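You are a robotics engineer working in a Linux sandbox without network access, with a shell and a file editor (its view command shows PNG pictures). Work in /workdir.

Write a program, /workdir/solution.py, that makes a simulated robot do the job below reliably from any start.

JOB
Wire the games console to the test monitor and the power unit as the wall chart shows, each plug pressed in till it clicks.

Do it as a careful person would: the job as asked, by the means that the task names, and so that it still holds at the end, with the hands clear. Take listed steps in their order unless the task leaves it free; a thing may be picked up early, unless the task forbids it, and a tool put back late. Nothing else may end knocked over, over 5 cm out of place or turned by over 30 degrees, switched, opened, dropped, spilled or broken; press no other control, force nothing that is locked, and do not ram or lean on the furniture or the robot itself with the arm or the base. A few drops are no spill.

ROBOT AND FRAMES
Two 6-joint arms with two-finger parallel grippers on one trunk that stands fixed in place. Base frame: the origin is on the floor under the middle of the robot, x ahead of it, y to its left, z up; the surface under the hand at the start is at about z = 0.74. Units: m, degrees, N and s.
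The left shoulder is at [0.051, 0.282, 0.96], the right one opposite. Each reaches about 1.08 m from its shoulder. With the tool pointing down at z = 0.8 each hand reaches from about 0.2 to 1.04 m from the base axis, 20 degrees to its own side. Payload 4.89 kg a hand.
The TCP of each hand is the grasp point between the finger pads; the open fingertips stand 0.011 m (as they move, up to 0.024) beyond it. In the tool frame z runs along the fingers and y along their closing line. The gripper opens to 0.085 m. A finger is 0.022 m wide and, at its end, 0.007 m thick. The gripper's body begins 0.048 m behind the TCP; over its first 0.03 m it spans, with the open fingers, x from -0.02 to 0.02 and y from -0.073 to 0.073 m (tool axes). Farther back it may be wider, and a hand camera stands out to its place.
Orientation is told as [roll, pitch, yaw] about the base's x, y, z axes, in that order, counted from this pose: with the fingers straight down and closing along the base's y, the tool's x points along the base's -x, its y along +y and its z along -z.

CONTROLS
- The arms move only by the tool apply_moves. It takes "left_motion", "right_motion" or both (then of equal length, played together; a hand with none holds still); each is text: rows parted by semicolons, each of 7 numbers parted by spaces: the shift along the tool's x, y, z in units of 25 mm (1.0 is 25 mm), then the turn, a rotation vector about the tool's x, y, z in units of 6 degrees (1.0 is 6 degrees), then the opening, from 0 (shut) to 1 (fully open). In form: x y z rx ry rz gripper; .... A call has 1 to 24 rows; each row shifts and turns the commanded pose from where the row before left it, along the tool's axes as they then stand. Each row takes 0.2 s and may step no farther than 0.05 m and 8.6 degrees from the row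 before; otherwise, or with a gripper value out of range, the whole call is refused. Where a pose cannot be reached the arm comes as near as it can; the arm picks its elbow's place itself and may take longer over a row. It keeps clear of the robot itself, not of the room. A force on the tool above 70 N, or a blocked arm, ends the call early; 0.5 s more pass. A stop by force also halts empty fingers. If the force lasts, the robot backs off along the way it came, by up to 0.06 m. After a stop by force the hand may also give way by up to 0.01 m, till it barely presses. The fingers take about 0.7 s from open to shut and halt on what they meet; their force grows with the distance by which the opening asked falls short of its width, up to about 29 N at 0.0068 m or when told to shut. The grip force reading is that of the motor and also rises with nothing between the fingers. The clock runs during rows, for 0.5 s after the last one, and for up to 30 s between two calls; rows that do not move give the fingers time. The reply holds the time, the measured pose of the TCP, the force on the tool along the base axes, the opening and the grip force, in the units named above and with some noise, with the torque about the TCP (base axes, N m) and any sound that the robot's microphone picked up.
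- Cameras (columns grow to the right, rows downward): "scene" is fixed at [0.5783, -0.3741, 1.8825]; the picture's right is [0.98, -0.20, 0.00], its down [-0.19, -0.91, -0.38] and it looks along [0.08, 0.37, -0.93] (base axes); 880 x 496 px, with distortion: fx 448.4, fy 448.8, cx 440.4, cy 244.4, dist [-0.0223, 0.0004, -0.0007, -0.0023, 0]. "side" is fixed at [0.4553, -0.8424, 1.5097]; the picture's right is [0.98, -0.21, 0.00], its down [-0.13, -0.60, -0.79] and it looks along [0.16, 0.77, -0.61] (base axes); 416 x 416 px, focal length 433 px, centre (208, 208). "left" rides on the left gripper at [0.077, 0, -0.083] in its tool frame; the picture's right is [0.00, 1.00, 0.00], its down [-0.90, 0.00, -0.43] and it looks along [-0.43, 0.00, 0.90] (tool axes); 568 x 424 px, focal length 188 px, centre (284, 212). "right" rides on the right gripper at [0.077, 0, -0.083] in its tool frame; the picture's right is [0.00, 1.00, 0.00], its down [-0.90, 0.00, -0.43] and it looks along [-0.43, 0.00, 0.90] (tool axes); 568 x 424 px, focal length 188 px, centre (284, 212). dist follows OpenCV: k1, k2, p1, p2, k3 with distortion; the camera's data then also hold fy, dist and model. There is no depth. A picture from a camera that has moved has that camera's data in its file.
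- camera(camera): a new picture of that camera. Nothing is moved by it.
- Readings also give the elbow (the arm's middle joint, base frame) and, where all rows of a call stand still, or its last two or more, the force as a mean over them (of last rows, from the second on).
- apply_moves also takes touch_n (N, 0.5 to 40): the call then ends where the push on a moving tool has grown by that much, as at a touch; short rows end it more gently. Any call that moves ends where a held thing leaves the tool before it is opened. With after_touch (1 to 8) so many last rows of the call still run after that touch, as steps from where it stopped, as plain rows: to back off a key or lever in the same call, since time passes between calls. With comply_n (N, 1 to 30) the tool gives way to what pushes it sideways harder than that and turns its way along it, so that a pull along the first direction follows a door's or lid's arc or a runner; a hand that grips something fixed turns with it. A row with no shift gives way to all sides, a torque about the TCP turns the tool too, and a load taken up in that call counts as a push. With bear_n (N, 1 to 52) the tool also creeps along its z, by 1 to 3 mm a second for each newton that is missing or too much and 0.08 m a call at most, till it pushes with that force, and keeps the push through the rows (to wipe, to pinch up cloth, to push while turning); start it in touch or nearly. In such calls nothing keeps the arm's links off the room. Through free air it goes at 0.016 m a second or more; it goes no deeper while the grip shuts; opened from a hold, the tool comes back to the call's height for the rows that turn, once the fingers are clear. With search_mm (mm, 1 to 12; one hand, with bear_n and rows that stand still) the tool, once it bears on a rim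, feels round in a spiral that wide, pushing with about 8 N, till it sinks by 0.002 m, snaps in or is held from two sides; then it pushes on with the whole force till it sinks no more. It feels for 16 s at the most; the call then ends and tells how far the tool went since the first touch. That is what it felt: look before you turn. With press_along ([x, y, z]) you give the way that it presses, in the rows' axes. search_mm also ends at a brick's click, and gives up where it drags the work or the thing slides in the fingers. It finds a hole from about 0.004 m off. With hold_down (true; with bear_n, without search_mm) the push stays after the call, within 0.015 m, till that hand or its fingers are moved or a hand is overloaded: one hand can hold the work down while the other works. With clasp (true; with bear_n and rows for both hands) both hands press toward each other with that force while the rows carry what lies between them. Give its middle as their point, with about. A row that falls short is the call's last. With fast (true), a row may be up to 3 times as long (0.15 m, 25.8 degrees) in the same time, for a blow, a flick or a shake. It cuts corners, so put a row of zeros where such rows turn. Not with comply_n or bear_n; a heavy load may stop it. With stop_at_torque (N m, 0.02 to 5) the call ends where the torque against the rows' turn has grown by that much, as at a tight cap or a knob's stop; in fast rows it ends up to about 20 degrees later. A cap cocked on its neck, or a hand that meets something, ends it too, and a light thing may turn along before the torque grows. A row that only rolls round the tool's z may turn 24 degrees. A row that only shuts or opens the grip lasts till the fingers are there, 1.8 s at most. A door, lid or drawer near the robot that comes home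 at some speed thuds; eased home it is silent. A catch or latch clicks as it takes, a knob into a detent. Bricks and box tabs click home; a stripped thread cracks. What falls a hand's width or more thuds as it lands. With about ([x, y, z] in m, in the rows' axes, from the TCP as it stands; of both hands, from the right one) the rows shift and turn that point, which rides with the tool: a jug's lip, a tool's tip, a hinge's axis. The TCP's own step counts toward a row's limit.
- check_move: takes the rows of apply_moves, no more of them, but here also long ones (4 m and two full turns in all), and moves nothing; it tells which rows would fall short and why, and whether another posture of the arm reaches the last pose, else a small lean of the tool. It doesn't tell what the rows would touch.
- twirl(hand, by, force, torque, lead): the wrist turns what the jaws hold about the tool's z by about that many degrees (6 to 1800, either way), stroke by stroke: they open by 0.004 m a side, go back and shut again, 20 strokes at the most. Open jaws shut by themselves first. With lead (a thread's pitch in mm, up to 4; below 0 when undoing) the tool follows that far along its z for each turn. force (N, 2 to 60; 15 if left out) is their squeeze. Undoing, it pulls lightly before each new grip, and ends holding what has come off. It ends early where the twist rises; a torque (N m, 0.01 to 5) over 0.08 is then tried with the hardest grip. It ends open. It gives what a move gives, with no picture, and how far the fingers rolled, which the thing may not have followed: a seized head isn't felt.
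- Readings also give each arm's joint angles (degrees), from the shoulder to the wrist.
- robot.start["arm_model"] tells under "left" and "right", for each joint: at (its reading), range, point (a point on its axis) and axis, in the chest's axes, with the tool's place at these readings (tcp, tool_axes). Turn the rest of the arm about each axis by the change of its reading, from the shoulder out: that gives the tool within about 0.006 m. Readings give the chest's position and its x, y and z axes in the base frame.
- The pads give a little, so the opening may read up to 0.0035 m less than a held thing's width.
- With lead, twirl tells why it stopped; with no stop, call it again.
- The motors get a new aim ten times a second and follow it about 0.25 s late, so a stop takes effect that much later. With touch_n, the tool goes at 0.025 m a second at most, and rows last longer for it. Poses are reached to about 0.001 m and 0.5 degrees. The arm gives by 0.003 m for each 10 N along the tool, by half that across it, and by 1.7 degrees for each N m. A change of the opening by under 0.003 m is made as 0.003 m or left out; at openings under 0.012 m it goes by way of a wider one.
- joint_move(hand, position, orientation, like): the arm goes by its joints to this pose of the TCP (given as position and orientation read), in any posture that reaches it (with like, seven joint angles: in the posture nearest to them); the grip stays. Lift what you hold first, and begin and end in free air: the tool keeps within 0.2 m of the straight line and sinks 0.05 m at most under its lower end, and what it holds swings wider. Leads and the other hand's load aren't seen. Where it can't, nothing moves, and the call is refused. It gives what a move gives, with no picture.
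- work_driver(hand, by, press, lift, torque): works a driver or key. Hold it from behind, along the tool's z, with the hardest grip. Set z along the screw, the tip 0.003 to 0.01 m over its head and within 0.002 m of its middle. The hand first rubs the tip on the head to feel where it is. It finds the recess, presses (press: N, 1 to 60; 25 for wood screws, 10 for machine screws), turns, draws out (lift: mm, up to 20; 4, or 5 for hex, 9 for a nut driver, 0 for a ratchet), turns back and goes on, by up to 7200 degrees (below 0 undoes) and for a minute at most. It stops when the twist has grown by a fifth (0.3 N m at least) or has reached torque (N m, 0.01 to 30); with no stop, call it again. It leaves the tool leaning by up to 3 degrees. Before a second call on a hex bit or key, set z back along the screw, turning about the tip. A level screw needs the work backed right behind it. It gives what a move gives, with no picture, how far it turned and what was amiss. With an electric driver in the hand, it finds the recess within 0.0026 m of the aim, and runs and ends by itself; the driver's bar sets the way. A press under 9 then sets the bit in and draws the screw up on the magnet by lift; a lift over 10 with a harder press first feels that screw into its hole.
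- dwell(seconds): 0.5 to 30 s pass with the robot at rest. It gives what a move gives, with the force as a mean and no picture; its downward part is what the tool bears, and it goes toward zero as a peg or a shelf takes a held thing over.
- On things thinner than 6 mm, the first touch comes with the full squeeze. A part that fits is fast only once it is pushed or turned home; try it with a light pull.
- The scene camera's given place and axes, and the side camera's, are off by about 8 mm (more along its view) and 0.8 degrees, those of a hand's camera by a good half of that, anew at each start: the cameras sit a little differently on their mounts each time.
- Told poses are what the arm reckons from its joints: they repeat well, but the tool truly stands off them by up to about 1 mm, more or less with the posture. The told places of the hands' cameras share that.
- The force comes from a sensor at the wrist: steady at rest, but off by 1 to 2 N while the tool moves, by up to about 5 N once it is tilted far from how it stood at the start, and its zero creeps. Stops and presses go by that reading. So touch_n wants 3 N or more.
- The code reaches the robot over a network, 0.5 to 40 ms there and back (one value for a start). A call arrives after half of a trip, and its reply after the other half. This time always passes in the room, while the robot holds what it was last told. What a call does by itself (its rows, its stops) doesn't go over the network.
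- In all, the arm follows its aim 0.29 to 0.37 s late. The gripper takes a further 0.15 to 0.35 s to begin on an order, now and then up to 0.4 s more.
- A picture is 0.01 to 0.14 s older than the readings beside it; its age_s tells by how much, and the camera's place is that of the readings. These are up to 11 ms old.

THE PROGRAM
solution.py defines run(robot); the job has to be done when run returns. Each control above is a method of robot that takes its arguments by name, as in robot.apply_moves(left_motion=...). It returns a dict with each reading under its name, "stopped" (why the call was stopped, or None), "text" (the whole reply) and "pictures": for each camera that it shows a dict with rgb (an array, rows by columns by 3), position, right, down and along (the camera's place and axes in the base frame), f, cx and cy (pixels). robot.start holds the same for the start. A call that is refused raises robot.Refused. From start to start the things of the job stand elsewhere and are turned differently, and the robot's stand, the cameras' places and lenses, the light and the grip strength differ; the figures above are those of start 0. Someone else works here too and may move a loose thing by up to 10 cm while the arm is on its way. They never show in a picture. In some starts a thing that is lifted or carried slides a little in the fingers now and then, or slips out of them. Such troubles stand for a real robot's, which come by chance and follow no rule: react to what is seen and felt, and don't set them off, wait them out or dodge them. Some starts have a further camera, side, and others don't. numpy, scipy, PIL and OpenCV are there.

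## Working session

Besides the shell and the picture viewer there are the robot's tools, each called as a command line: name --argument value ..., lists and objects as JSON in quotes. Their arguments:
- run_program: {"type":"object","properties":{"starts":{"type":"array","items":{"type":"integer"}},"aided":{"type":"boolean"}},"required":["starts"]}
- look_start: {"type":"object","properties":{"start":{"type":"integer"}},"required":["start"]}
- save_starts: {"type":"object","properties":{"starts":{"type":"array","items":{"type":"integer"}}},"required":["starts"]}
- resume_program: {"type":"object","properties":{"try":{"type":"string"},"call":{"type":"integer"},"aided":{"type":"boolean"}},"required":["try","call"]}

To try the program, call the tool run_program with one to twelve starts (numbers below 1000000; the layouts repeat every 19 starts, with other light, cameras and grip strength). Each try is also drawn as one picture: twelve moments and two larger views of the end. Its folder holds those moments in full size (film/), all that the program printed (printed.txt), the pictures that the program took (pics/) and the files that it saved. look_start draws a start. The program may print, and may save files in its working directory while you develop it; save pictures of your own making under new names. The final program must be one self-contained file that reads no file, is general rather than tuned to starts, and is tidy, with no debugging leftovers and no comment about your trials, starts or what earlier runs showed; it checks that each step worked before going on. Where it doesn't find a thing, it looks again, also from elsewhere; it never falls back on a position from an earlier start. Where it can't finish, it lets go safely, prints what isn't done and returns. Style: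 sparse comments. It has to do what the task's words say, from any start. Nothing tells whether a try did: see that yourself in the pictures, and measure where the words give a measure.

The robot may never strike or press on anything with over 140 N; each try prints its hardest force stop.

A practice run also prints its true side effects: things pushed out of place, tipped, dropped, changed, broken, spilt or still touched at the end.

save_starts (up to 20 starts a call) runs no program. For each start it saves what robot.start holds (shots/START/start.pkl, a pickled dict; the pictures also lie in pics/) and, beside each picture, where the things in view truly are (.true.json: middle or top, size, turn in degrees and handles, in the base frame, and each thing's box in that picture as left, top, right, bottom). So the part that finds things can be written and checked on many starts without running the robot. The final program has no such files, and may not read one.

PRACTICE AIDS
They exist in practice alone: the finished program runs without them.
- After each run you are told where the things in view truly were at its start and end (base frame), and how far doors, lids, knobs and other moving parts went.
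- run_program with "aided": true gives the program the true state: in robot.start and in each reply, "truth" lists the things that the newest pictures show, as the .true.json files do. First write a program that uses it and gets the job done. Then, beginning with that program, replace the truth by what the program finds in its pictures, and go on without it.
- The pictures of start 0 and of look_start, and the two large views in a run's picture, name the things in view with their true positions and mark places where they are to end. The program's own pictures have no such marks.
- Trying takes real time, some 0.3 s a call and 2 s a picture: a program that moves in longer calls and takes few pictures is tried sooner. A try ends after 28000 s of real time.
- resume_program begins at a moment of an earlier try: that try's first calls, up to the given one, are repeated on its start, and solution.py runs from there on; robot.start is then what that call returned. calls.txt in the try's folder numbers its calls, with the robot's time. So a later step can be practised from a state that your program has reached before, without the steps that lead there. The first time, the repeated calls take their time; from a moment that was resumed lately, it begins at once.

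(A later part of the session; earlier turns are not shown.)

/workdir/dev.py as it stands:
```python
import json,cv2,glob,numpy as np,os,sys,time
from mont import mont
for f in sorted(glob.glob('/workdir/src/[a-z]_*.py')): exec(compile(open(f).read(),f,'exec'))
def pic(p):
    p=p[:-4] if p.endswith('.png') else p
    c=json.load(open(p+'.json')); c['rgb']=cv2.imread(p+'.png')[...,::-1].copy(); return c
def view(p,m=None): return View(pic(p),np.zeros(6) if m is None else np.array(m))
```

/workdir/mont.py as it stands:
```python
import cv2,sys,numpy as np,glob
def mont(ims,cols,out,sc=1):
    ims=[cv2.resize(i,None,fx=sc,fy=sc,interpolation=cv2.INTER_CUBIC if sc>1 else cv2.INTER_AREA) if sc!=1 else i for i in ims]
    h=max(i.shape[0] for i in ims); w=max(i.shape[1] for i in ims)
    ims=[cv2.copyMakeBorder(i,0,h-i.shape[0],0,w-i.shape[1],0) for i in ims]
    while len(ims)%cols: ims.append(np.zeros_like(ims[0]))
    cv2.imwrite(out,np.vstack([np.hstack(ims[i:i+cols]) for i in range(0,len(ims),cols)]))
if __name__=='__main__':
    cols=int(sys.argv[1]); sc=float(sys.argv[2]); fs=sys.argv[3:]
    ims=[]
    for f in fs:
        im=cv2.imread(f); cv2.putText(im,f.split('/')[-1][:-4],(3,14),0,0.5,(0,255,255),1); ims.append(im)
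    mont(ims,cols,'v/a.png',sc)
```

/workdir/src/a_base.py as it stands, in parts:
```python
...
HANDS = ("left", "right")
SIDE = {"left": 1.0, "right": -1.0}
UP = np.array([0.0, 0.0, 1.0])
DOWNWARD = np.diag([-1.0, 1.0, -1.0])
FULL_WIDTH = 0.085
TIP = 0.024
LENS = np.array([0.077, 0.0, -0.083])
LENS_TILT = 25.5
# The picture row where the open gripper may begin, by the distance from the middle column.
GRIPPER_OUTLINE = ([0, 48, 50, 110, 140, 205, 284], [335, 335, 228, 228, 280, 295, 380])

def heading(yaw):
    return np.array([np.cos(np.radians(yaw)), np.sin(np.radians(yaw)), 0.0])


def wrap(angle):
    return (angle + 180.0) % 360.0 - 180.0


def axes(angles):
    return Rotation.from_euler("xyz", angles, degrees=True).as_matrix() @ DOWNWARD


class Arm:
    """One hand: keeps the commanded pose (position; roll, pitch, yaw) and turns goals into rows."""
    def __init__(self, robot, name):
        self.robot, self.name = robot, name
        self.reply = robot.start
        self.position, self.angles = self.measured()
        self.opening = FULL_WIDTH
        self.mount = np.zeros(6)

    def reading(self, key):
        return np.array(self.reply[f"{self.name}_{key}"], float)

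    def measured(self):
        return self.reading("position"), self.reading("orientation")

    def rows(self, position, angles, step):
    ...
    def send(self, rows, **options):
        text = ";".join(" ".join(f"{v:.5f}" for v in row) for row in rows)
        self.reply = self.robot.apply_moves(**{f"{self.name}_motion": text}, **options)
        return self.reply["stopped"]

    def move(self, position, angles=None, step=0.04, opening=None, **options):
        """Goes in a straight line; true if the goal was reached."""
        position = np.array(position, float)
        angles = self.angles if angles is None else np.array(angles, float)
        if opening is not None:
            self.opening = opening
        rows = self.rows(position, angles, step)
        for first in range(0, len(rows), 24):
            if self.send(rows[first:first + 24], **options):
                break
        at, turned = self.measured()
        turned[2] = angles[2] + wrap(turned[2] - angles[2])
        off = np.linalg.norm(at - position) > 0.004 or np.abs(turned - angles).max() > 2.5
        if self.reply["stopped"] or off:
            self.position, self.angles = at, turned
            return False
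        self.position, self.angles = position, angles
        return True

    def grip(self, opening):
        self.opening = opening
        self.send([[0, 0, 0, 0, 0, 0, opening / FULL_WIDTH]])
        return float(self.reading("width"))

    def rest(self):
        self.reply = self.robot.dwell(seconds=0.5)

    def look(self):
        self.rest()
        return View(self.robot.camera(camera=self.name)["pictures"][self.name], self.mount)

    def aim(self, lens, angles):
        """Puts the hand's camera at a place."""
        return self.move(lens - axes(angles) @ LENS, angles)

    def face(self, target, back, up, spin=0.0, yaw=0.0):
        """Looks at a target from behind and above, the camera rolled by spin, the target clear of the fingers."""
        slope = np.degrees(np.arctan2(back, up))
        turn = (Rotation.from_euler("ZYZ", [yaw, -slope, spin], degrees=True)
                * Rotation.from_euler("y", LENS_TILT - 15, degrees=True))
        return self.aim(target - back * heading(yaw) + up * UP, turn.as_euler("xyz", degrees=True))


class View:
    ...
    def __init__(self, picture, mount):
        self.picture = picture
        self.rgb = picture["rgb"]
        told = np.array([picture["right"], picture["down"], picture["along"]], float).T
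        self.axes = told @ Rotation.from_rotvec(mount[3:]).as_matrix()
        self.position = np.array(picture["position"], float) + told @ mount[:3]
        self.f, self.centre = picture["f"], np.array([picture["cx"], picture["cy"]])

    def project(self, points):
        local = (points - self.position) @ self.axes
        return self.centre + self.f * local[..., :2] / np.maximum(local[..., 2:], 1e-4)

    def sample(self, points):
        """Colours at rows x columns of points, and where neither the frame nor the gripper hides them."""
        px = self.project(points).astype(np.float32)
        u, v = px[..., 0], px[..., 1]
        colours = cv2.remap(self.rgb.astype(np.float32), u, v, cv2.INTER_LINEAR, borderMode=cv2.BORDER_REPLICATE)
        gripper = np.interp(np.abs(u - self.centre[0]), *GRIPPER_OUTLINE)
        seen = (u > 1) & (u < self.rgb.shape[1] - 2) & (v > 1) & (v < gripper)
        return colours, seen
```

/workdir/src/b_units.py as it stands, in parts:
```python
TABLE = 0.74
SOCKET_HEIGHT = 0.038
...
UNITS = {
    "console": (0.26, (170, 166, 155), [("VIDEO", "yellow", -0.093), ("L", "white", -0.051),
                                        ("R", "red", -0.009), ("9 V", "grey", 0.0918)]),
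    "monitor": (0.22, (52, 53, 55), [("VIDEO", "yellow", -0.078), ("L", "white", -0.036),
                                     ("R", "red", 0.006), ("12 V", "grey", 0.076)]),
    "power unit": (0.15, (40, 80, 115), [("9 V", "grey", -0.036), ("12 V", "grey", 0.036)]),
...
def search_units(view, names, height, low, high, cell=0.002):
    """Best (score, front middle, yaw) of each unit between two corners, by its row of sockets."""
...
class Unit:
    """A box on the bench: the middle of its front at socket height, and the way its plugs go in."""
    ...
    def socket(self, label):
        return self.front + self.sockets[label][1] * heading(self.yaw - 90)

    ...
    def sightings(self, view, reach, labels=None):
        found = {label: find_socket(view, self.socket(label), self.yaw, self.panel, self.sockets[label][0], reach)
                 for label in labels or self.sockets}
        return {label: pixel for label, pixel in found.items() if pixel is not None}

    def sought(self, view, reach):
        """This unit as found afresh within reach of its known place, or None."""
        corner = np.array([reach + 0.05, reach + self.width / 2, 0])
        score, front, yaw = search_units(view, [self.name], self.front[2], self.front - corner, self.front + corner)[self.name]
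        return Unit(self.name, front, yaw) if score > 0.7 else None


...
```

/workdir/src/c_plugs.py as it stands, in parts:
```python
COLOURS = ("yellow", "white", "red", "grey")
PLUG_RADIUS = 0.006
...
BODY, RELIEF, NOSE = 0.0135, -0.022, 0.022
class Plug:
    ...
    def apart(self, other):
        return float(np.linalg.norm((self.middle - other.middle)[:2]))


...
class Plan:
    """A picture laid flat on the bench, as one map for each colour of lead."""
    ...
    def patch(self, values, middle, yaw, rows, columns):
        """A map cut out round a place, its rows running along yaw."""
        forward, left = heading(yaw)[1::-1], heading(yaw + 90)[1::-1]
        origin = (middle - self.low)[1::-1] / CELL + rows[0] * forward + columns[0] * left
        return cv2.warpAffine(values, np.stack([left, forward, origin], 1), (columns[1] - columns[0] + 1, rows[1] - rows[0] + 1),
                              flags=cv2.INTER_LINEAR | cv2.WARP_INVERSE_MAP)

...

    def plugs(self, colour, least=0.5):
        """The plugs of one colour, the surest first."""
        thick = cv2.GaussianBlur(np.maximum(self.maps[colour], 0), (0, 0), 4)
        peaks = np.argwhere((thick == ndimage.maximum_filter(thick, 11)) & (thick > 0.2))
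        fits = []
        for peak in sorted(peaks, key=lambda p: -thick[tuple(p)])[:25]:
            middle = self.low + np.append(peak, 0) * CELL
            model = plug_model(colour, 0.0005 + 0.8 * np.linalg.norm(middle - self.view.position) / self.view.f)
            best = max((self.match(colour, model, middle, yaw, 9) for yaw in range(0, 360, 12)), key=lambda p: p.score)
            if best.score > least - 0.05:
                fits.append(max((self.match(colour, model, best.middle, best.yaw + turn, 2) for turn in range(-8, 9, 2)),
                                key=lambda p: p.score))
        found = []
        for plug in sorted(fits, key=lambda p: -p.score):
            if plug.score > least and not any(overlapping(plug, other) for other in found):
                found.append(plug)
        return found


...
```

View /workdir/v/a.png

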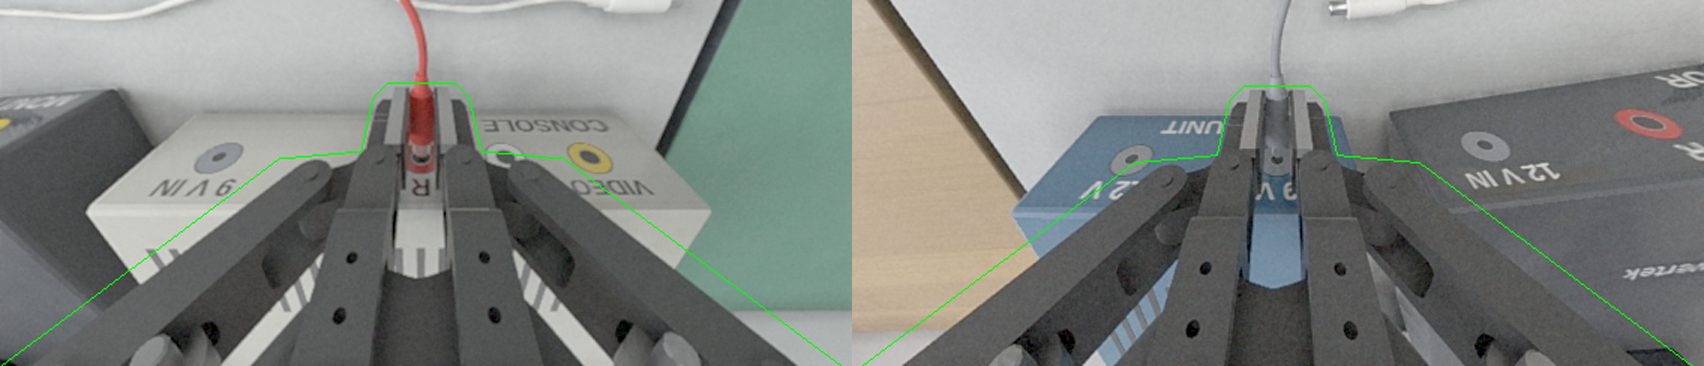

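```bash
cd /workdir && python3 - <<'E'
s=open('src/a_base.py').read()
s=s.replace('''FULL_WIDTH = 0.085
''','''FULL_WIDTH = 0.085
AJAR = 0.022
''')
s=s.replace('''# The picture row where the open gripper may begin, by the distance from the middle column.
GRIPPER_OUTLINE = ([0, 48, 50, 110, 140, 205, 284], [335, 335, 228, 228, 280, 295, 380])''',
'''# Where the gripper, at most ajar, begins in its camera's picture: pixels beside and below the TCP.
GRIPPER_OUTLINE = ([0, 30, 40, 48, 85, 270], [-40, -40, -29, 7, 12, 153])''')
s=s.replace("self.opening = FULL_WIDTH\n        self.mount","self.opening = AJAR\n        self.mount")
s=s.replace('''    def measured(self):
        return self.reading("position"), self.reading("orientation")
''','''    def resume(self):
        """Goes on from the measured pose."""
        turned = self.reading("orientation")
        self.position, self.angles = self.reading("position"), self.angles + wrap(turned - self.angles)
''')
s=s.replace('''        self.position, self.angles = self.measured()
''','''        self.position, self.angles = self.reading("position"), self.reading("orientation")
''')
s=s.replace('''        at, turned = self.measured()
        turned[2] = angles[2] + wrap(turned[2] - angles[2])
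        off = np.linalg.norm(at - position) > 0.004 or np.abs(turned - angles).max() > 2.5
        if self.reply["stopped"] or off:
            self.position, self.angles = at, turned
            return False
        self.position, self.angles = position, angles
        return True
''','''        self.angles = angles
        self.resume()
        if self.reply["stopped"] or np.linalg.norm(self.position - position) > 0.004 or np.abs(self.angles - angles).max() > 2.5:
            return False
        self.position, self.angles = position, angles
        return True

    def press(self, direction, force, seconds):
        """Creeps along a direction till it pushes with that force; true if something clicked."""
        still = [[0, 0, 0, 0, 0, 0, self.opening / FULL_WIDTH]] * round(seconds / 0.2)
        self.send(still, bear_n=force, press_along=[float(v) for v in axes(self.angles).T @ direction])
        self.position = self.reading("position")
        return any(sound in self.reply["text"].partition("heard")[2] for sound in ("snap", "click"))
''')
s=s.replace('''        self.reply = self.robot.dwell(seconds=0.5)
''','''        self.reply = self.robot.dwell(seconds=0.5)
        self.resume()
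''')
s=s.replace('''        self.f, self.centre = picture["f"], np.array([picture["cx"], picture["cy"]])
''','''        self.f, self.centre = picture["f"], np.array([picture["cx"], picture["cy"]])
        self.tool = told @ Rotation.from_euler("xz", [-LENS_TILT, -90], degrees=True).as_matrix().T @ np.eye(3)
        self.tcp = picture["position"] - self.tool @ LENS
''')
s=s.replace('''        gripper = np.interp(np.abs(u - self.centre[0]), *GRIPPER_OUTLINE)
        seen = (u > 1) & (u < self.rgb.shape[1] - 2) & (v > 1) & (v < gripper)
''','''        column, row = self.project(self.tcp)
        gripper = np.minimum(row + np.interp(np.abs(u - column), *GRIPPER_OUTLINE), self.rgb.shape[0] - 2)
        seen = (u > 1) & (u < self.rgb.shape[1] - 2) & (v > 1) & (v < gripper)
''')
s=s.replace('''told @ Rotation.from_euler("xz", [-LENS_TILT, -90], degrees=True).as_matrix().T @ np.eye(3)''','''told @ Rotation.from_euler("xz", [LENS_TILT, 90], degrees=True).as_matrix().T''')
open('src/a_base.py','w').write(s)
E
python3 - <<'E'
from dev import *
for sg in (1,-1):
  for sz in (90,-90): print(sg,sz,Rotation.from_euler("xz", [sg*LENS_TILT, sz], degrees=True).as_matrix().T.round(2).tolist())
E
```

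```text
1 90 [[0.0, 1.0, 0.0], [-0.9, 0.0, 0.43], [0.43, -0.0, 0.9]]
1 -90 [[0.0, -1.0, 0.0], [0.9, 0.0, 0.43], [-0.43, -0.0, 0.9]]
-1 90 [[0.0, 1.0, 0.0], [-0.9, 0.0, -0.43], [-0.43, 0.0, 0.9]]
-1 -90 [[0.0, -1.0, 0.0], [0.9, 0.0, -0.43], [0.43, 0.0, 0.9]]
```

```bash
cd /workdir && sed -i 's/from_euler("xz", \[LENS_TILT, 90\]/from_euler("xz", [-LENS_TILT, 90]/' src/a_base.py && python3 - <<'E'
s=open('src/c_plugs.py').read()
s=s.replace('''            if plug.score > least and not any''','''            if plug.score > least and self.plausible(plug) and not any''')
s=s.replace('''    def plugs(self, colour, least=0.5):''','''    def around(self, values, plug, along, across):
        """A map between two places along a plug and to both sides of it, in cells."""
        return self.patch(np.ascontiguousarray(values, np.float32), plug.middle, plug.yaw, along, (-across, across))

    def plausible(self, plug):
        """Whether it is in full view, as thick as a plug, and goes on as a thinner cord."""
        def thickness(along, across):
            return np.maximum(self.around(self.maps[plug.colour], plug, along, across), 0).sum(1).mean()
        body = min(thickness(along, 8) for along in ((-12, -5), (-4, 3), (4, 10)))
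        cord = thickness((-38, -26), 6)
        if self.around(self.seen, plug, (-30, 20), 7).mean() < 0.9 or cord > 0.8 * body:
            return False
        if plug.colour == "grey":
            return body > 6.5 and cord > 0.15 * body and 0.03 < self.around(self.tones[..., 1], plug, (-10, 10), 3).mean() < 0.11
        return body > (4.5 if plug.colour == "white" else 6.5)

    def plugs(self, colour, least=0.6):''')
open('src/c_plugs.py','w').write(s)
s=open('src/b_units.py').read()
s=s.replace('''    def sought(self''','''    def refit(self, view, label, free):
        """Corrects the unit's pose by its free sockets, if the wanted one is seen."""
        places = {name: view.on_level(pixel, self.front[2]) for name, pixel in self.sightings(view, 0.012, free).items()}
        if label not in places:
            return False
        first, *_, last = [name for name in self.sockets if name in places] * 2
        span = places[first] - places[last]
        if np.linalg.norm(span) > 0.06:
            self.yaw = float(np.degrees(np.arctan2(-span[0], span[1])))
        self.front = self.front + places[label] - self.socket(label)
        return True

    def sought(self''')
open('src/b_units.py','w').write(s)
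s=open('src/a_base.py').read()
s=s.replace('''    def sample(self, points):''','''    def on_level(self, pixel, height):
        ray = self.axes @ np.append((pixel - self.centre) / self.f, 1)
        return self.position + ray * (height - self.position[2]) / ray[2]

    def sample(self, points):''')
open('src/a_base.py','w').write(s)
E
cat > src/d_job.py <<'E'


GRIP_BACK = 0.005
REACH_AHEAD = NOSE + GRIP_BACK
TRAVEL_HEIGHT = 0.105
LEAD_LENGTH = 0.53


class Bench:
    def __init__(self, robot):
        self.arms = {name: Arm(robot, name) for name in HANDS}
        self.units, self.seated, self.loose = {}, set(), []
        self.table, self.middle = TABLE, -0.07
        self.parked = set()

    def park(self, arm):
        if arm.name not in self.parked:
            arm.move([*arm.position[:2], max(arm.position[2], self.table + 0.15)])
            arm.move([0.5, self.middle + SIDE[arm.name] * 0.55, self.table + 0.26], [0, 0, 0])
            self.parked.add(arm.name)

    def use(self, name):
        """That arm, with the other one out of its way."""
        for other in HANDS:
            if other != name:
                self.park(self.arms[other])
        self.parked.discard(name)
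        return self.arms[name]

    def find_units(self):
        best = {}
        for back, aside, pitch in ((0.42, 0.2, -42), (0.5, 0.3, -36), (0.36, 0.25, -48)):
            for arm in self.arms.values():
                arm.opening = AJAR
                arm.aim(np.array([back, self.middle + SIDE[arm.name] * aside, TABLE + 0.26]), [0, pitch, 0])
            for arm in self.arms.values():
                for name, fit in search_units(arm.look(), UNITS, TABLE + SOCKET_HEIGHT, (0.55, -0.75), (1.1, 0.55)).items():
                    best[name] = max(best.get(name, fit), fit, key=lambda f: f[0])
            note("units", best)
            if min(fit[0] for fit in best.values()) > 0.75:
                self.units = {name: Unit(name, *fit[1:]) for name, fit in best.items()}
                return True
        return False

    def calibrate(self, arm, names):
        """Finds how the hand's camera sits, and measures the units with it."""
        target, pictures = np.mean([self.units[name].front for name in names], 0), []
        for views in (((0.28, 0.12, 0, 0), (0.21, 0.14, 45, 30), (0.11, 0.17, 0, 0), (0.21, 0.14, -45, -30)),
                      ((0.18, 0.16, -25, -15), (0.24, 0.18, 0, 0), (0.18, 0.16, 25, 15))):
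            for view in views:
                arm.face(target, *view)
                pictures.append(arm.look().picture)
            mount, units, misfit = calibrate(self.units, pictures)
            note("calibrated", arm.name, mount, misfit, {n: (units[n].front, units[n].yaw) for n in names})
            if misfit < 0.3:
                arm.mount = mount
                self.units.update({name: units[name] for name in names})
                return True
        return False

    def steady(self, arm, unit):
        """Eases a unit back against the rail, which then takes the push of the plugs."""
        forward = heading(unit.yaw)
        spot = unit.front - 0.032 * forward + 0.019 * UP
        arm.move(spot + 0.09 * UP, [0, -15, unit.yaw], opening=0)
        arm.move(spot)
        for _ in range(6):
            arm.press(forward, 28, 2.4)
            if arm.reading("ft_force") @ forward < -25:
                break
        slid = (arm.position - unit.front) @ forward + 0.016
        unit.front = unit.front + slid * forward
        note("steadied", unit.name, slid, unit.front)
        arm.move(arm.position - 0.03 * forward)
        arm.move(arm.position + 0.09 * UP, opening=AJAR)

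    def study(self, view, low, high, colours):
        """Brings the list of loose plugs up to date from one picture."""
        plan = Plan(view, low, high, self.units.values())
        seats = [view.on_level(view.project(self.units[name].socket(label) - BODY * heading(self.units[name].yaw)), plan.low[2])
                 for name, label in self.seated]
        found = [plug for colour in colours for plug in plan.plugs(colour, 0.68 if colour == "grey" else 0.58)
                 if all(np.linalg.norm(plug.middle - seat) > 0.015 for seat in seats)]
        kept = [old for old in self.loose if old.colour not in colours or not (
            plan.around(plan.seen, old, (-30, 20), 7).mean() > 0.95
            or any(new.colour == old.colour and new.apart(old) < 0.012 for new in found))]
        self.loose = kept + found
        note("found", [(p.colour, p.middle[:2], round(p.yaw), round(p.score, 2)) for p in found])
        return plan, found

    def survey(self, arm, aside, colours=COLOURS, height=0.3):
        """Looks down on a strip of the bench, so far to the left of its middle."""
        fronts = [unit.front[0] for unit in self.units.values()]
        side = SIDE[arm.name]
        centre = np.array([np.mean(fronts) - 0.18, self.middle + aside, self.table + height])
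        arm.aim(centre + (0, -0.02 * side, 0), [0, 0, 90 * side])
        return self.study(arm.look(), centre - (0.24, 0.2, 0), centre + (0.24, 0.2, 0), colours)

    def inspect(self, arm, plug):
        """The plug as seen from close above, or None."""
        for _ in range(3):
            over = plug.middle + 0.02 * heading(plug.yaw) + 0.1 * UP
            arm.move(over, [0, 0, np.clip(plug.yaw, -165, 165)], opening=AJAR)
            _, found = self.study(arm.look(), plug.middle - 0.13, plug.middle + 0.13, [plug.colour])
            if not found:
                return None
            plug, expected = min(found, key=plug.apart), plug
            if plug.apart(expected) < 0.02 and abs(wrap(plug.yaw - expected.yaw)) < 25:
                return plug
        return None

    def take(self, arm, plug):
        """Pinches a plug where it lies; gives the height of its axis under the TCP, or None."""
        floor = self.table + TIP
        spot = plug.middle - GRIP_BACK * heading(plug.yaw)
        angles = [0, 0, np.clip(plug.yaw, -165, 165)]
        arm.move([*spot[:2], floor + 0.07], angles)
        arm.move([*spot[:2], floor + 0.016])
        arm.rest()
        arm.move([*spot[:2], floor - 0.008], angles, step=0.002, touch_n=4)
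        touch = arm.position[2] - floor
        lift = 0.002 if touch < 0.002 else 0.0003
        arm.move([*spot[:2], floor + touch + lift], angles)
        width = arm.grip(0)
        note("pinched", plug.colour, "touch %.4f width %.4f" % (touch, width))
        if touch < 0.006 and 0.0105 < width < 0.0127:
            self.loose.remove(plug)
            arm.move(arm.position - 0.015 * heading(plug.yaw) + 0.004 * UP)
            arm.move([*arm.position[:2], self.table + TRAVEL_HEIGHT])
            return (0 if touch < 0.002 else touch) + lift + TIP - PLUG_RADIUS
        arm.grip(AJAR)
        arm.move([*arm.position[:2], self.table + TRAVEL_HEIGHT])
        return None

    def holding(self, arm):
        return 0.0095 < arm.reading("width") < 0.0135

    def sight(self, arm, unit, label, drop):
        """Measures a socket again with the plug in the hand."""
        free = [name for name in unit.sockets if (unit.name, name) not in self.seated]
        for aside in (0.06, -0.06, 0.08, -0.08):
            spot = unit.socket(label) - 0.045 * heading(unit.yaw) + aside * SIDE[arm.name] * heading(unit.yaw + 90)
            arm.move([*spot[:2], self.table + TRAVEL_HEIGHT - 0.01], [0, 0, unit.yaw])
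            before = unit.socket(label)
            view = arm.look()
            if unit.refit(view, label, free):
                note("socket", unit.name, label, unit.socket(label), unit.socket(label) - before, unit.yaw)
                return True
        return False

    def seat(self, arm, unit, label, drop):
        """Presses the held plug into a socket; true once it has clicked."""
        if not self.sight(arm, unit, label, drop) or not self.holding(arm):
            return False
        forward, angles = heading(unit.yaw), [0, 0, unit.yaw]
        mouth = unit.socket(label) - REACH_AHEAD * forward + drop * UP
        arm.move([*(mouth - 0.012 * forward)[:2], arm.position[2]], angles)
        for rise in (0, 0.0017, -0.0017):
            line = mouth + rise * UP
            arm.move(line - 0.008 * forward, angles)
            arm.rest()
            arm.move(line - 0.005 * forward, angles)
            arm.move(line + 0.012 * forward, step=0.001, touch_n=4)
            touch = arm.position
            clicked = arm.press(forward, 25, 1.6)
            note("pressed", rise, "touch", (touch - mouth) * 1000, "travel", (arm.position - touch) * 1000, clicked, arm.reading("ft_force"))
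            if not clicked and (arm.position - touch) @ forward > 0.002:
                clicked = arm.press(forward, 45, 1.6)
                note("harder", "travel", (arm.position - touch) * 1000, clicked, arm.reading("ft_force"))
            if clicked:
                arm.rest()
                note("home", (arm.position - mouth) * 1000, arm.angles, arm.reading("ft_force"))
                arm.move(arm.position - 0.0005 * forward)
                arm.grip(AJAR)
                arm.move([*arm.position[:2], self.table + TRAVEL_HEIGHT], angles)
                self.seated.add((unit.name, label))
                return True
            arm.move(arm.position - 0.01 * forward, angles)
        return False

    def lay_down(self, arm, unit):
        spot = arm.position - 0.1 * heading(unit.yaw)
        arm.move([*spot[:2], self.table + TRAVEL_HEIGHT])
        arm.move([*spot[:2], self.table + TIP + 0.006])
        arm.grip(AJAR)
        arm.move([*spot[:2], self.table + TRAVEL_HEIGHT])
        self.survey(arm, spot[1] - self.middle)

    def connect(self, hand, colour, side, name, label):
        arm, unit = self.use(hand), self.units[name]
        for attempt in range(3):
            candidates = [p for p in self.loose if p.colour == colour]
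            if attempt or not candidates:
                for aside in (0.27, 0.08):
                    self.survey(arm, side * aside, [colour])
                candidates = [p for p in self.loose if p.colour == colour]
            if not candidates:
                continue
            plug = self.inspect(arm, max(candidates, key=lambda p: side * p.middle[1]))
            drop = plug and self.take(arm, plug)
            if drop:
                if self.seat(arm, unit, label, drop):
                    return True
                self.lay_down(arm, unit)
        note("FAILED", name, label)
        return False


def run(robot):
    bench = Bench(robot)
    bench.find_units()
    bench.calibrate(bench.use("left"), ("console", "monitor"))
    bench.steady(bench.arms["left"], bench.units["console"])
    bench.calibrate(bench.use("right"), ("monitor", "power unit"))
    for name in ("monitor", "power unit"):
        bench.steady(bench.arms["right"], bench.units[name])
    console, power = bench.units["console"], bench.units["power unit"]
    bench.middle = (console.front[1] + console.width / 2 + power.front[1] - power.width / 2) / 2
    for hand in ("left", "right"):
        arm = bench.use(hand)
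        for aside in (0.29, 0.14):
            bench.survey(arm, SIDE[hand] * aside)
    for label, colour in (("VIDEO", "yellow"), ("L", "white"), ("R", "red")):
        bench.connect("right", colour, -1, "monitor", label)
    bench.connect("right", "grey", -1, "power unit", "12 V")
    bench.connect("right", "grey", -1, "power unit", "9 V")
    bench.connect("left", "grey", 1, "console", "9 V")
    bench.connect("left", "grey", 1, "monitor", "12 V")
    for label, colour in (("R", "red"), ("L", "white"), ("VIDEO", "yellow")):
        bench.connect("left", colour, 1, "console", label)
    for arm in bench.arms.values():
        bench.park(arm)
    print(len(bench.seated), "seated")
E
cat > src/dev_tail.py <<'E'


np.set_printoptions(precision=4, suppress=True, linewidth=200)
_state = {"n": 0, "clock": 0.0, "robot": None}


def note(*args):
    with open("log.txt", "a") as f:
        print("[%d %.0fs]" % (_state["n"], _state["clock"]), *args, file=f)


class _Spy:
    def __init__(self, robot):
        self._r, self.start, self.Refused = robot, robot.start, robot.Refused
        _state["robot"] = self
        self.truth = []

    def __getattr__(self, name):
        def call(**kw):
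            reply = getattr(self._r, name)(**kw)
            _state["n"] += 1
            _state["clock"] = reply.get("clock", _state["clock"])
            if reply.get("truth"):
                self.truth = reply["truth"]
                if name == "camera":
                    import json
                    json.dump(reply["truth"], open("truth_%03d.json" % _state["n"], "w"))
            text = reply.get("text", "")
            if "heard" in text:
                note("  heard:", text.partition("heard")[2].split("\n")[0][:60])
            if reply.get("stopped") and "touch_n" not in kw:
                note("  stopped:", reply["stopped"])
            return reply
        return call


_run = run


def run(robot):
    _run(_Spy(robot))
E
cat > build.sh <<'E'
#!/bin/bash
cd /workdir
cat src/[a-z]_*.py src/dev_tail.py > solution.py && python3 -c "import ast;ast.parse(open('solution.py').read())"
E
chmod +x build.sh; mkdir -p old; mv src/run_*.py old/; ./build.sh
```

```text
(no output)
```

run_program --starts '[5]' --aided true

```text
start 5: the program ran to its end; ended at 585 s after 433 calls; force stops 0; side effects: none; picture: runs/014_start5/film.png
truly, at the start (base frame, m): yellow phono lead middle [0.756, -0.051, 0.743]; yellow phono plug middle [0.756, 0.209, 0.746], turned -180.0 degrees; yellow phono plug middle [0.757, -0.312, 0.746], turned -180.0 degrees; white phono lead middle [0.781, 0.018, 0.743]; white phono plug middle [0.78, 0.278, 0.746], turned -180.0 degrees; white phono plug middle [0.784, -0.243, 0.746], turned -180.0 degrees; red phono lead middle [0.641, -0.015, 0.743]; red phono plug middle [0.606, 0.243, 0.746], turned -172.0 degrees; red phono plug middle [0.679, -0.273, 0.746], turned -172.0 degrees; grey supply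 lead middle [0.703, -0.11, 0.743]; grey supply plug middle [0.681, 0.151, 0.746], turned -175.0 degrees; grey supply plug middle [0.727, -0.37, 0.746], turned -175.0 degrees; grey supply lead middle [0.557, -0.044, 0.743]; grey supply plug middle [0.531, 0.216, 0.746], turned -174.0 degrees; grey supply plug middle [0.586, -0.303, 0.746], turned -174.0 degrees
truly, at the end (base frame, m): yellow phono lead middle [0.732, 0.078, 0.754]; yellow phono plug middle [0.841, 0.253, 0.778], turned 89.0 degrees; yellow phono plug middle [0.832, -0.034, 0.778], turned -86.0 degrees; white phono lead middle [0.765, 0.23, 0.775]; white phono plug middle [0.84, 0.211, 0.778], turned 89.0 degrees; white phono plug middle [0.747, 0.053, 0.746], turned 14.0 degrees; red phono lead middle [0.721, 0.025, 0.755]; red phono plug middle [0.839, 0.169, 0.778], turned 89.0 degrees; red phono plug middle [0.836, -0.118, 0.778], turned -87.0 degrees; grey supply lead middle [0.721, -0.186, 0.753]; grey supply plug middle [0.758, -0.124, 0.749], turned 67.0 degrees; grey supply plug middle [0.832, -0.365, 0.778], turned -97.0 degrees; grey supply lead middle [0.739, -0.11, 0.762]; grey supply plug middle [0.838, 0.069, 0.778], turned 89.0 degrees; grey supply plug middle [0.838, -0.293, 0.778], turned -97.0 degrees; duster middle [0.66, -0.745, 0.762], its own corners [[0.633, -0.8, 0.741], [0.546, -0.725, 0.741], [0.68, -0.771, 0.792], [0.749, -0.816, 0.743]], 20% lying open
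8 seated
```

```bash
cd /workdir && cat > lg.py <<'E'
import sys,re
t=open(sys.argv[1]+'/log.txt').read()
t=re.sub(r'np\.float64\(([^)]*)\)',r'\1',t).replace('array','').replace("'",'')
t=re.sub(r'(\d\.\d{4})\d+',r'\1',t); t=re.sub(r' +',' ',t)
pat=sys.argv[2] if len(sys.argv)>2 else ''
for l in t.split('\n'):
    if re.search(pat,l): print(l[:int(sys.argv[3]) if len(sys.argv)>3 else 170])
E
python3 lg.py runs/014_start5
```

```text
[6 6s] units {console: (0.9351, ([0.85 , 0.168, 0.778]), 0.0), monitor: (0.9307, ([ 0.818, -0.114, 0.778]), 4.0), power unit: (0.9349, ([ 0.818, -0.326, 0.778]), -6.0)}
[20 26s] calibrated left [ 0.001 -0.0008 -0.0022 0.0064 0.0083 0.0005] 0.0516 {console: (([0.8492, 0.1591, 0.7781]), -0.1414), monitor: (([ 0.8138, -0.1192, 0.7781]), 4.9
[23 34s] steadied console 0.0017 [0.8509 0.1591 0.7781]
[39 57s] calibrated right [ 0.0014 -0.0039 -0.0005 -0.0035 -0.0068 0.0016] 0.0519 {monitor: (([ 0.8137, -0.1182, 0.7778]), 5.2057), power unit: (([ 0.8129, -0.3266, 0.777
[44 72s] steadied monitor 0.0283 [ 0.842 -0.1156 0.7778]
[51 86s] steadied power unit 0.0309 [ 0.8438 -0.3297 0.7778]
[58 96s] found [(yellow, ([0.7555, 0.2041]), 88, 0.95), (white, ([0.7805, 0.2752]), 88, 0.87), (red, ([0.6067, 0.2392]), 98, 0.95), (grey, ([0.6819, 0.1451]), 94, 0.86), 
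[61 101s] found [(yellow, ([0.7558, 0.2061]), 88, 0.95), (grey, ([0.5328, 0.2122]), 98, 0.89), (grey, ([0.6817, 0.1461]), 94, 0.88)]
[66 112s] found [(yellow, ([ 0.7556, -0.3068]), -92, 0.94), (white, ([ 0.7828, -0.2397]), -90, 0.83), (white, ([ 0.51 , -0.4668]), -86, 0.61), (red, ([ 0.6784, -0.2688]),
[69 115s] found [(yellow, ([ 0.7567, -0.3087]), -90, 0.94), (white, ([ 0.7829, -0.2396]), -92, 0.79), (red, ([ 0.6787, -0.2688]), -84, 0.95), (grey, ([ 0.5863, -0.2988]),
[72 120s] found [(yellow, ([ 0.7566, -0.3077]), -92, 0.93)]
[78 128s] pinched yellow touch 0.0001 width 0.0116
[83 134s] socket monitor VIDEO [ 0.8354 -0.0374 0.7778] [0.0005 0.0006 0. ] 4.7264
[89 143s] heard: : snap
[89 143s] pressed 0 touch [1.9662 0.3907 0.3278] travel [11.6 3.5 0.2] True [-16.6 1.2 2.8]
[90 144s] home [13.5662 3.8907 0.5278] [0.1 1.2 4.6] [-16.5 1.5 2.9]
[96 152s] found []
[99 155s] found [(white, ([ 0.7827, -0.2387]), -92, 0.85), (white, ([ 0.51 , -0.4667]), -86, 0.61)]
[102 158s] found [(white, ([ 0.7838, -0.2417]), -90, 0.77)]
[105 163s] found []
[108 166s] found [(white, ([ 0.7827, -0.2397]), -92, 0.84), (white, ([ 0.5099, -0.4657]), -86, 0.62)]
[111 169s] found [(white, ([ 0.7838, -0.2417]), -90, 0.78)]
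[114 173s] found []
[114 173s] FAILED monitor L
[117 176s] found [(red, ([ 0.6788, -0.2688]), -84, 0.94)]
[123 184s] pinched red touch 0.0001 width 0.0116
[128 190s] socket monitor R [ 0.8449 -0.1177 0.7778] [0.0026 0.0034 0. ] 4.7264
[134 199s] pressed 0 touch [ 1.1892 -0.0208 -0.4722] travel [1.4 0. 0.9] False [-24.4 -5.4 6.2]
[140 207s] heard: : snap
[140 207s] pressed 0.0017 touch [1.0892 0.7792 0.7278] travel [7.7 0.5 0.3] True [-21.4 -3.8 2.4]
[141 208s] home [9.2892 1.3792 1.0278] [-0.2 1.4 4.6] [-20.1 -3.2 2. ]
[147 216s] found [(grey, ([ 0.7271, -0.3647]), -84, 0.85)]
[153 224s] pinched grey touch 0.0000 width 0.0116
[158 230s] socket power unit 12 V [ 0.8398 -0.3652 0.7778] [-0.0004 0.0003 0. ] -6.2018
[164 238s] heard: : snap
[164 238s] pressed 0 touch [ 1.0682 0.3823 -0.4722] travel [ 8.2 -1.8 0.8] True [-21.1 -0.8 5.1]
[165 239s] home [ 9.2682 -1.5177 0.3278] [-0.3 1.1 -6.1] [-20.6 -0.8 4.8]
[171 246s] found [(grey, ([ 0.585 , -0.2989]), -84, 0.85)]
[177 255s] pinched grey touch 0.0000 width 0.0116
[182 260s] socket power unit 9 V [ 0.8476 -0.2939 0.7778] [ 0.0001 -0.0003 0. ] -6.2018
[188 269s] heard: : snap
[188 269s] pressed 0 touch [ 1.7392 -0.7243 -0.2722] travel [ 6.4 -0.3 0.8] True [-16.7 0.4 6. ]
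[189 270s] home [ 8.3392 -1.0243 0.5278] [-0.1 0.7 -6. ] [-16.8 -0.1 6. ]
[197 282s] found []
[200 285s] found []
[203 288s] found [(grey, ([0.5693, 0.0692]), 108, 0.87), (grey, ([0.6599, 0.0211]), 102, 0.81)]
[206 292s] found [(grey, ([0.5687, 0.0692]), 108, 0.87), (grey, ([0.6594, 0.0219]), 102, 0.79)]
[212 300s] pinched grey touch -0.0007 width 0.0116
[217 307s] socket console 9 V [0.8508 0.0669 0.7781] [ 0.0001 -0.0004 0. ] -0.2383
[223 316s] heard: : snap
[223 316s] pressed 0 touch [ 2.41 -0.0942 -0.6554] travel [8.2 0.6 0.4] True [-25.2 5.1 4.1]
[224 316s] home [10.61 0.5058 -0.2554] [ 0.2 0.8 -0.1] [-25.4 5.4 4.2]
[230 325s] found [(grey, ([0.6597, 0.0229]), 100, 0.8)]
[236 333s] pinched grey touch 0.0032 width 0.0116
[241 339s] socket monitor 12 V [ 0.8493 -0.1883 0.7778] [-0.0014 -0.0008 0. ] 4.7264
[250 350s] pressed 0 touch [-23.2634 48.0891 23.9278] travel [1.1 0.3 0. ] False [-0.3 0.6 -0.8]
[258 363s] pressed 0.0017 touch [-26.9634 39.4891 14.4278] travel [2.9 1.1 0. ] False [-0.2 0.4 -0.5]
[259 363s] harder travel [3.7 2.2 0.4] False [-0.4 -0.2 -0.2]
[267 373s] pressed -0.0017 touch [-25.4634 36.5891 9.9278] travel [ 2.6 1.1 -0.5] False [-0.1 0.4 -0.8]
[268 374s] harder travel [ 3.5 2.2 -0.8] False [-0.5 -0.1 -0.6]
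[276 383s] found [(white, ([ 0.7833, -0.2408]), -92, 0.78), (grey, ([ 0.7493, -0.1521]), -14, 0.71)]
[279 389s] found []
[282 393s] found []
[285 398s] found [(grey, ([ 0.7473, -0.1541]), -16, 0.78)]
[291 407s] pinched grey touch -0.0008 width 0.0116
[302 415s] socket monitor 12 V [ 0.8493 -0.1882 0.7778] [0.0001 0. 0. ] 4.7264
[311 426s] pressed 0 touch [-21.3295 49.5404 24.2278] travel [-0.3 1.1 -0.3] False [ 0.2 0.6 -0.1]
[319 439s] pressed 0.0017 touch [-26.4295 40.6404 14.8278] travel [ 2.6 1.8 -0.1] False [-0.2 0.5 -0.8]
[320 440s] harder travel [ 3.5 2.4 -0.1] False [ 0.1 0.4 -0.6]
[328 449s] pressed -0.0017 touch [-24.7295 36.7404 9.5278] travel [ 2.5 1.5 -0.4] False [ 0. 0.1 -0.4]
[329 450s] harder travel [ 3. 2.8 -0.5] False [-0.1 0.1 -0.4]
[337 460s] found [(white, ([ 0.7833, -0.2412]), -92, 0.78)]
[340 466s] found []
[343 469s] found []
[343 469s] FAILED monitor 12 V
[346 473s] found [(red, ([0.6096, 0.2151]), 80, 0.94)]
[349 475s] found [(red, ([0.6096, 0.2151]), 80, 0.94)]
[355 483s] pinched red touch -0.0003 width 0.0116
[360 489s] socket console R [0.8507 0.167 0.7781] [-0.0006 -0.0007 0. ] -0.2383
[366 498s] heard: : snap
[366 498s] pressed 0 touch [ 3.8413 -0.0126 -0.1554] travel [6.9 0.6 0. ] True [-25.2 4.3 1.9]
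[367 499s] home [10.8413 0.5874 -0.1554] [ 0.1 1.2 -0.2] [-25.1 4.2 1.9]
[373 506s] found [(white, ([0.7792, 0.2751]), 88, 0.88)]
[379 514s] pinched white touch -0.0006 width 0.0116
[384 520s] socket console L [0.8508 0.209 0.7781] [-0.0001 -0. 0. ] -0.2383
[390 531s] heard: : snap
[390 531s] pressed 0 touch [ 3.7424 0.5274 -0.5554] travel [ 6.7 -0.3 0.2] True [-25.7 3.8 3.8]
[391 532s] home [10.4424 0.2274 -0.3554] [ 0.2 1.1 -0.1] [-25.6 4.1 3.6]
[397 540s] found []
[400 542s] found [(yellow, ([0.759 , 0.2034]), 22, 0.94)]
[403 546s] found [(yellow, ([0.7607, 0.2006]), 22, 0.87)]
[406 551s] found [(yellow, ([0.76 , 0.2044]), 24, 0.92)]
[412 559s] pinched yellow touch -0.0006 width 0.0116
[420 566s] socket console VIDEO [0.8448 0.2558 0.7781] [-0.0061 0.0048 0. ] -0.2383
[426 574s] pressed 0 touch [ 3.1973 -0.3054 -0.8554] travel [9.5 1.3 0.6] False [-22.8 4.3 3.1]
[427 577s] heard: : snap
[427 577s] harder travel [16.3 1.1 -0.8] True [-41.3 4.8 3.4]
[428 578s] home [19.4973 0.6946 -1.7554] [ 0.2 2.6 -0.4] [-40.7 5.3 3.7]
```

View /workdir/runs/014_start5/film.png

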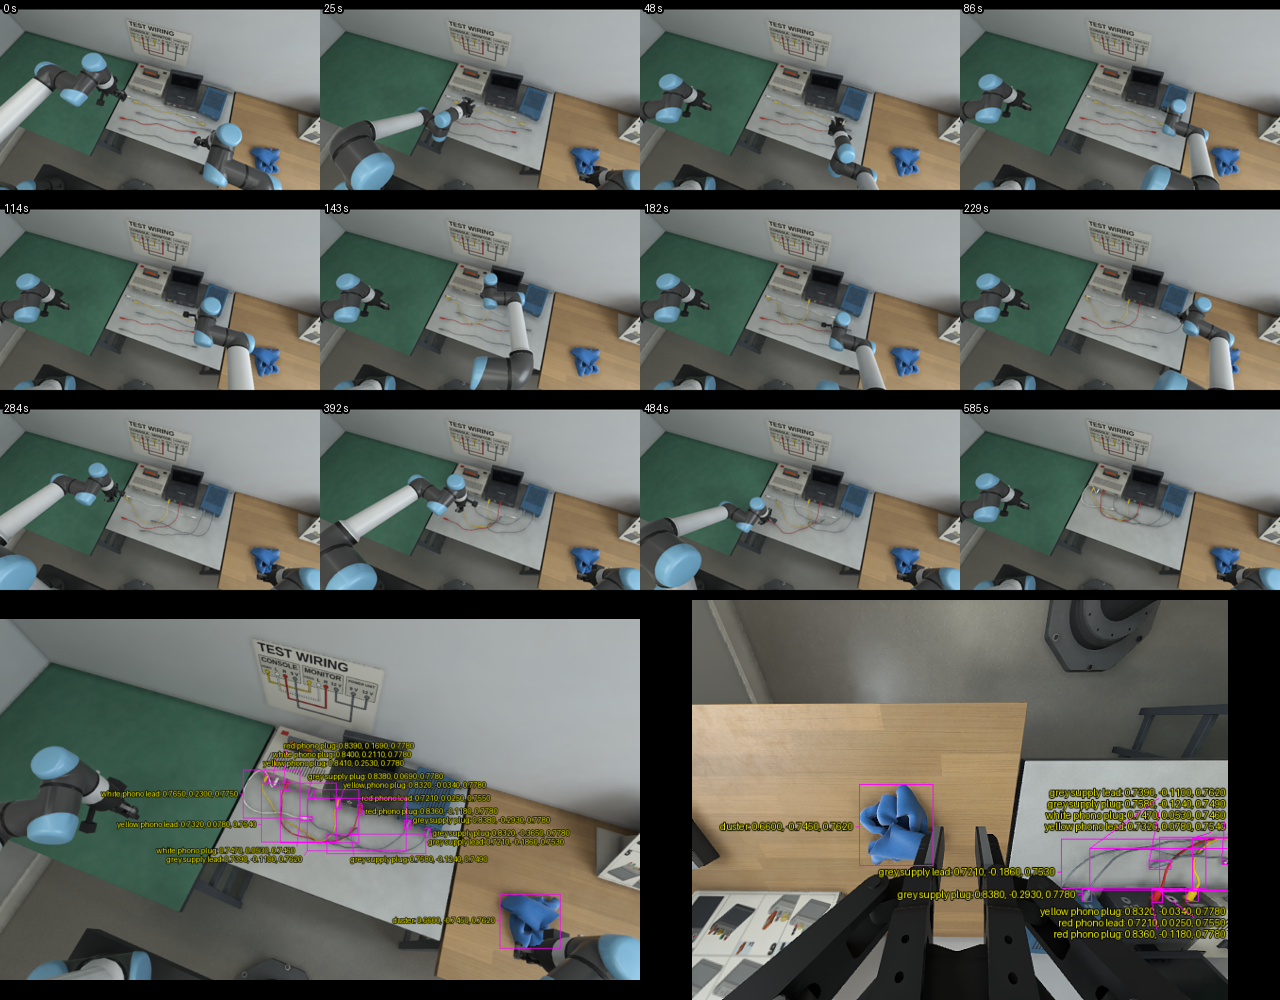

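```bash
cd /workdir && d=runs/014_start5/pics; python3 mont.py 3 1 $d/096_right.png $d/373_left.png $d/384_left.png $d/397_left.png $d/406_left.png $d/420_left.png; sed -n 406,422p runs/014_start5/calls.txt
```

```text
406 551.3 s camera
407 552.3 s apply_moves
408 553.4 s apply_moves
409 554.4 s dwell
410 557.0 s apply_moves
411 557.8 s apply_moves
412 559.2 s apply_moves
413 560.0 s apply_moves
414 561.1 s apply_moves
415 562.5 s apply_moves
416 563.5 s dwell
417 563.5 s camera
418 564.8 s apply_moves
419 565.8 s dwell
420 565.8 s camera
421 566.8 s apply_moves
422 567.7 s apply_moves[ WARN:0@0.009] global loadsave.cpp:275 findDecoder imread_('runs/014_start5/pics/096_right.png'): can't open/read file: check file path/integrity
[ WARN:0@0.009] global loadsave.cpp:275 findDecoder imread_('runs/014_start5/pics/373_left.png'): can't open/read file: check file path/integrity
[ WARN:0@0.009] global loadsave.cpp:275 findDecoder imread_('runs/014_start5/pics/384_left.png'): can't open/read file: check file path/integrity
[ WARN:0@0.009] global loadsave.cpp:275 findDecoder imread_('runs/014_start5/pics/397_left.png'): can't open/read file: check file path/integrity
[ WARN:0@0.009] global loadsave.cpp:275 findDecoder imread_('runs/014_start5/pics/406_left.png'): can't open/read file: check file path/integrity
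[ WARN:0@0.009] global loadsave.cpp:275 findDecoder imread_('runs/014_start5/pics/420_left.png'): can't open/read file: check file path/integrity
Traceback (most recent call last):
  File "/workdir/mont.py", line 13, in <module>
    mont(ims,cols,'v/a.png',sc)
    ~~~~^^^^^^^^^^^^^^^^^^^^^^^
  File "/workdir/mont.py", line 4, in mont
    h=max(i.shape[0] for i in ims); w=max(i.shape[1] for i in ims)
  File "/workdir/mont.py", line 4, in <genexpr>
    h=max(i.shape[0] for i in ims); w=max(i.shape[1] for i in ims)
          ^^^^^^^
AttributeError: 'NoneType' object has no attribute 'shape'
```

View /workdir/v/a.png

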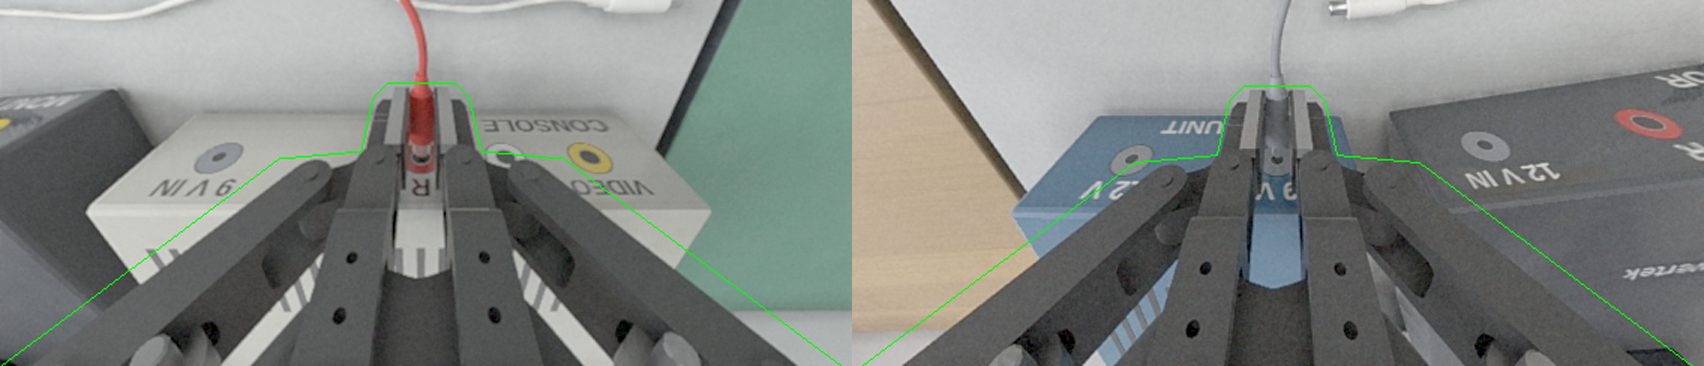

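```bash
cd /workdir && cat >> dev.py <<'E'
def shot(run,n):
    calls=[int(l.split()[0]) for l in open(run+'/calls.txt') if l.split()[-1]=='camera']
    files=sorted((f for f in glob.glob(run+'/pics/*.png') if not os.path.basename(f).startswith('000')),key=lambda f:int(os.path.basename(f).split('_')[0]))
    return files[max(i for i,c in enumerate(calls) if c<=n)]
def mounts(run):
    import re
    return {h:np.array(m.split(),float) for h,m in re.findall(r'calibrated (\w+) \[([^\]]*)\]',open(run+'/log.txt').read())}
def rview(run,n):
    f=shot(run,n); return view(f,mounts(run)['left' if 'left' in f else 'right'])
E
cat > sh.py <<'E'
from dev import *
run=glob.glob('runs/'+sys.argv[1]+'*')[0] if not os.path.isdir('runs/'+sys.argv[1]) else 'runs/'+sys.argv[1]
ims=[]
for n in sys.argv[2:]:
    im=cv2.imread(shot(run,int(n)))[:340].copy(); cv2.putText(im,n,(3,14),0,0.5,(0,255,255),1); ims.append(im)
mont(ims,min(3,len(ims)),'v/a.png')
E
python3 sh.py 014 96 373 384 397 406 420
```

```text
(no output)
```

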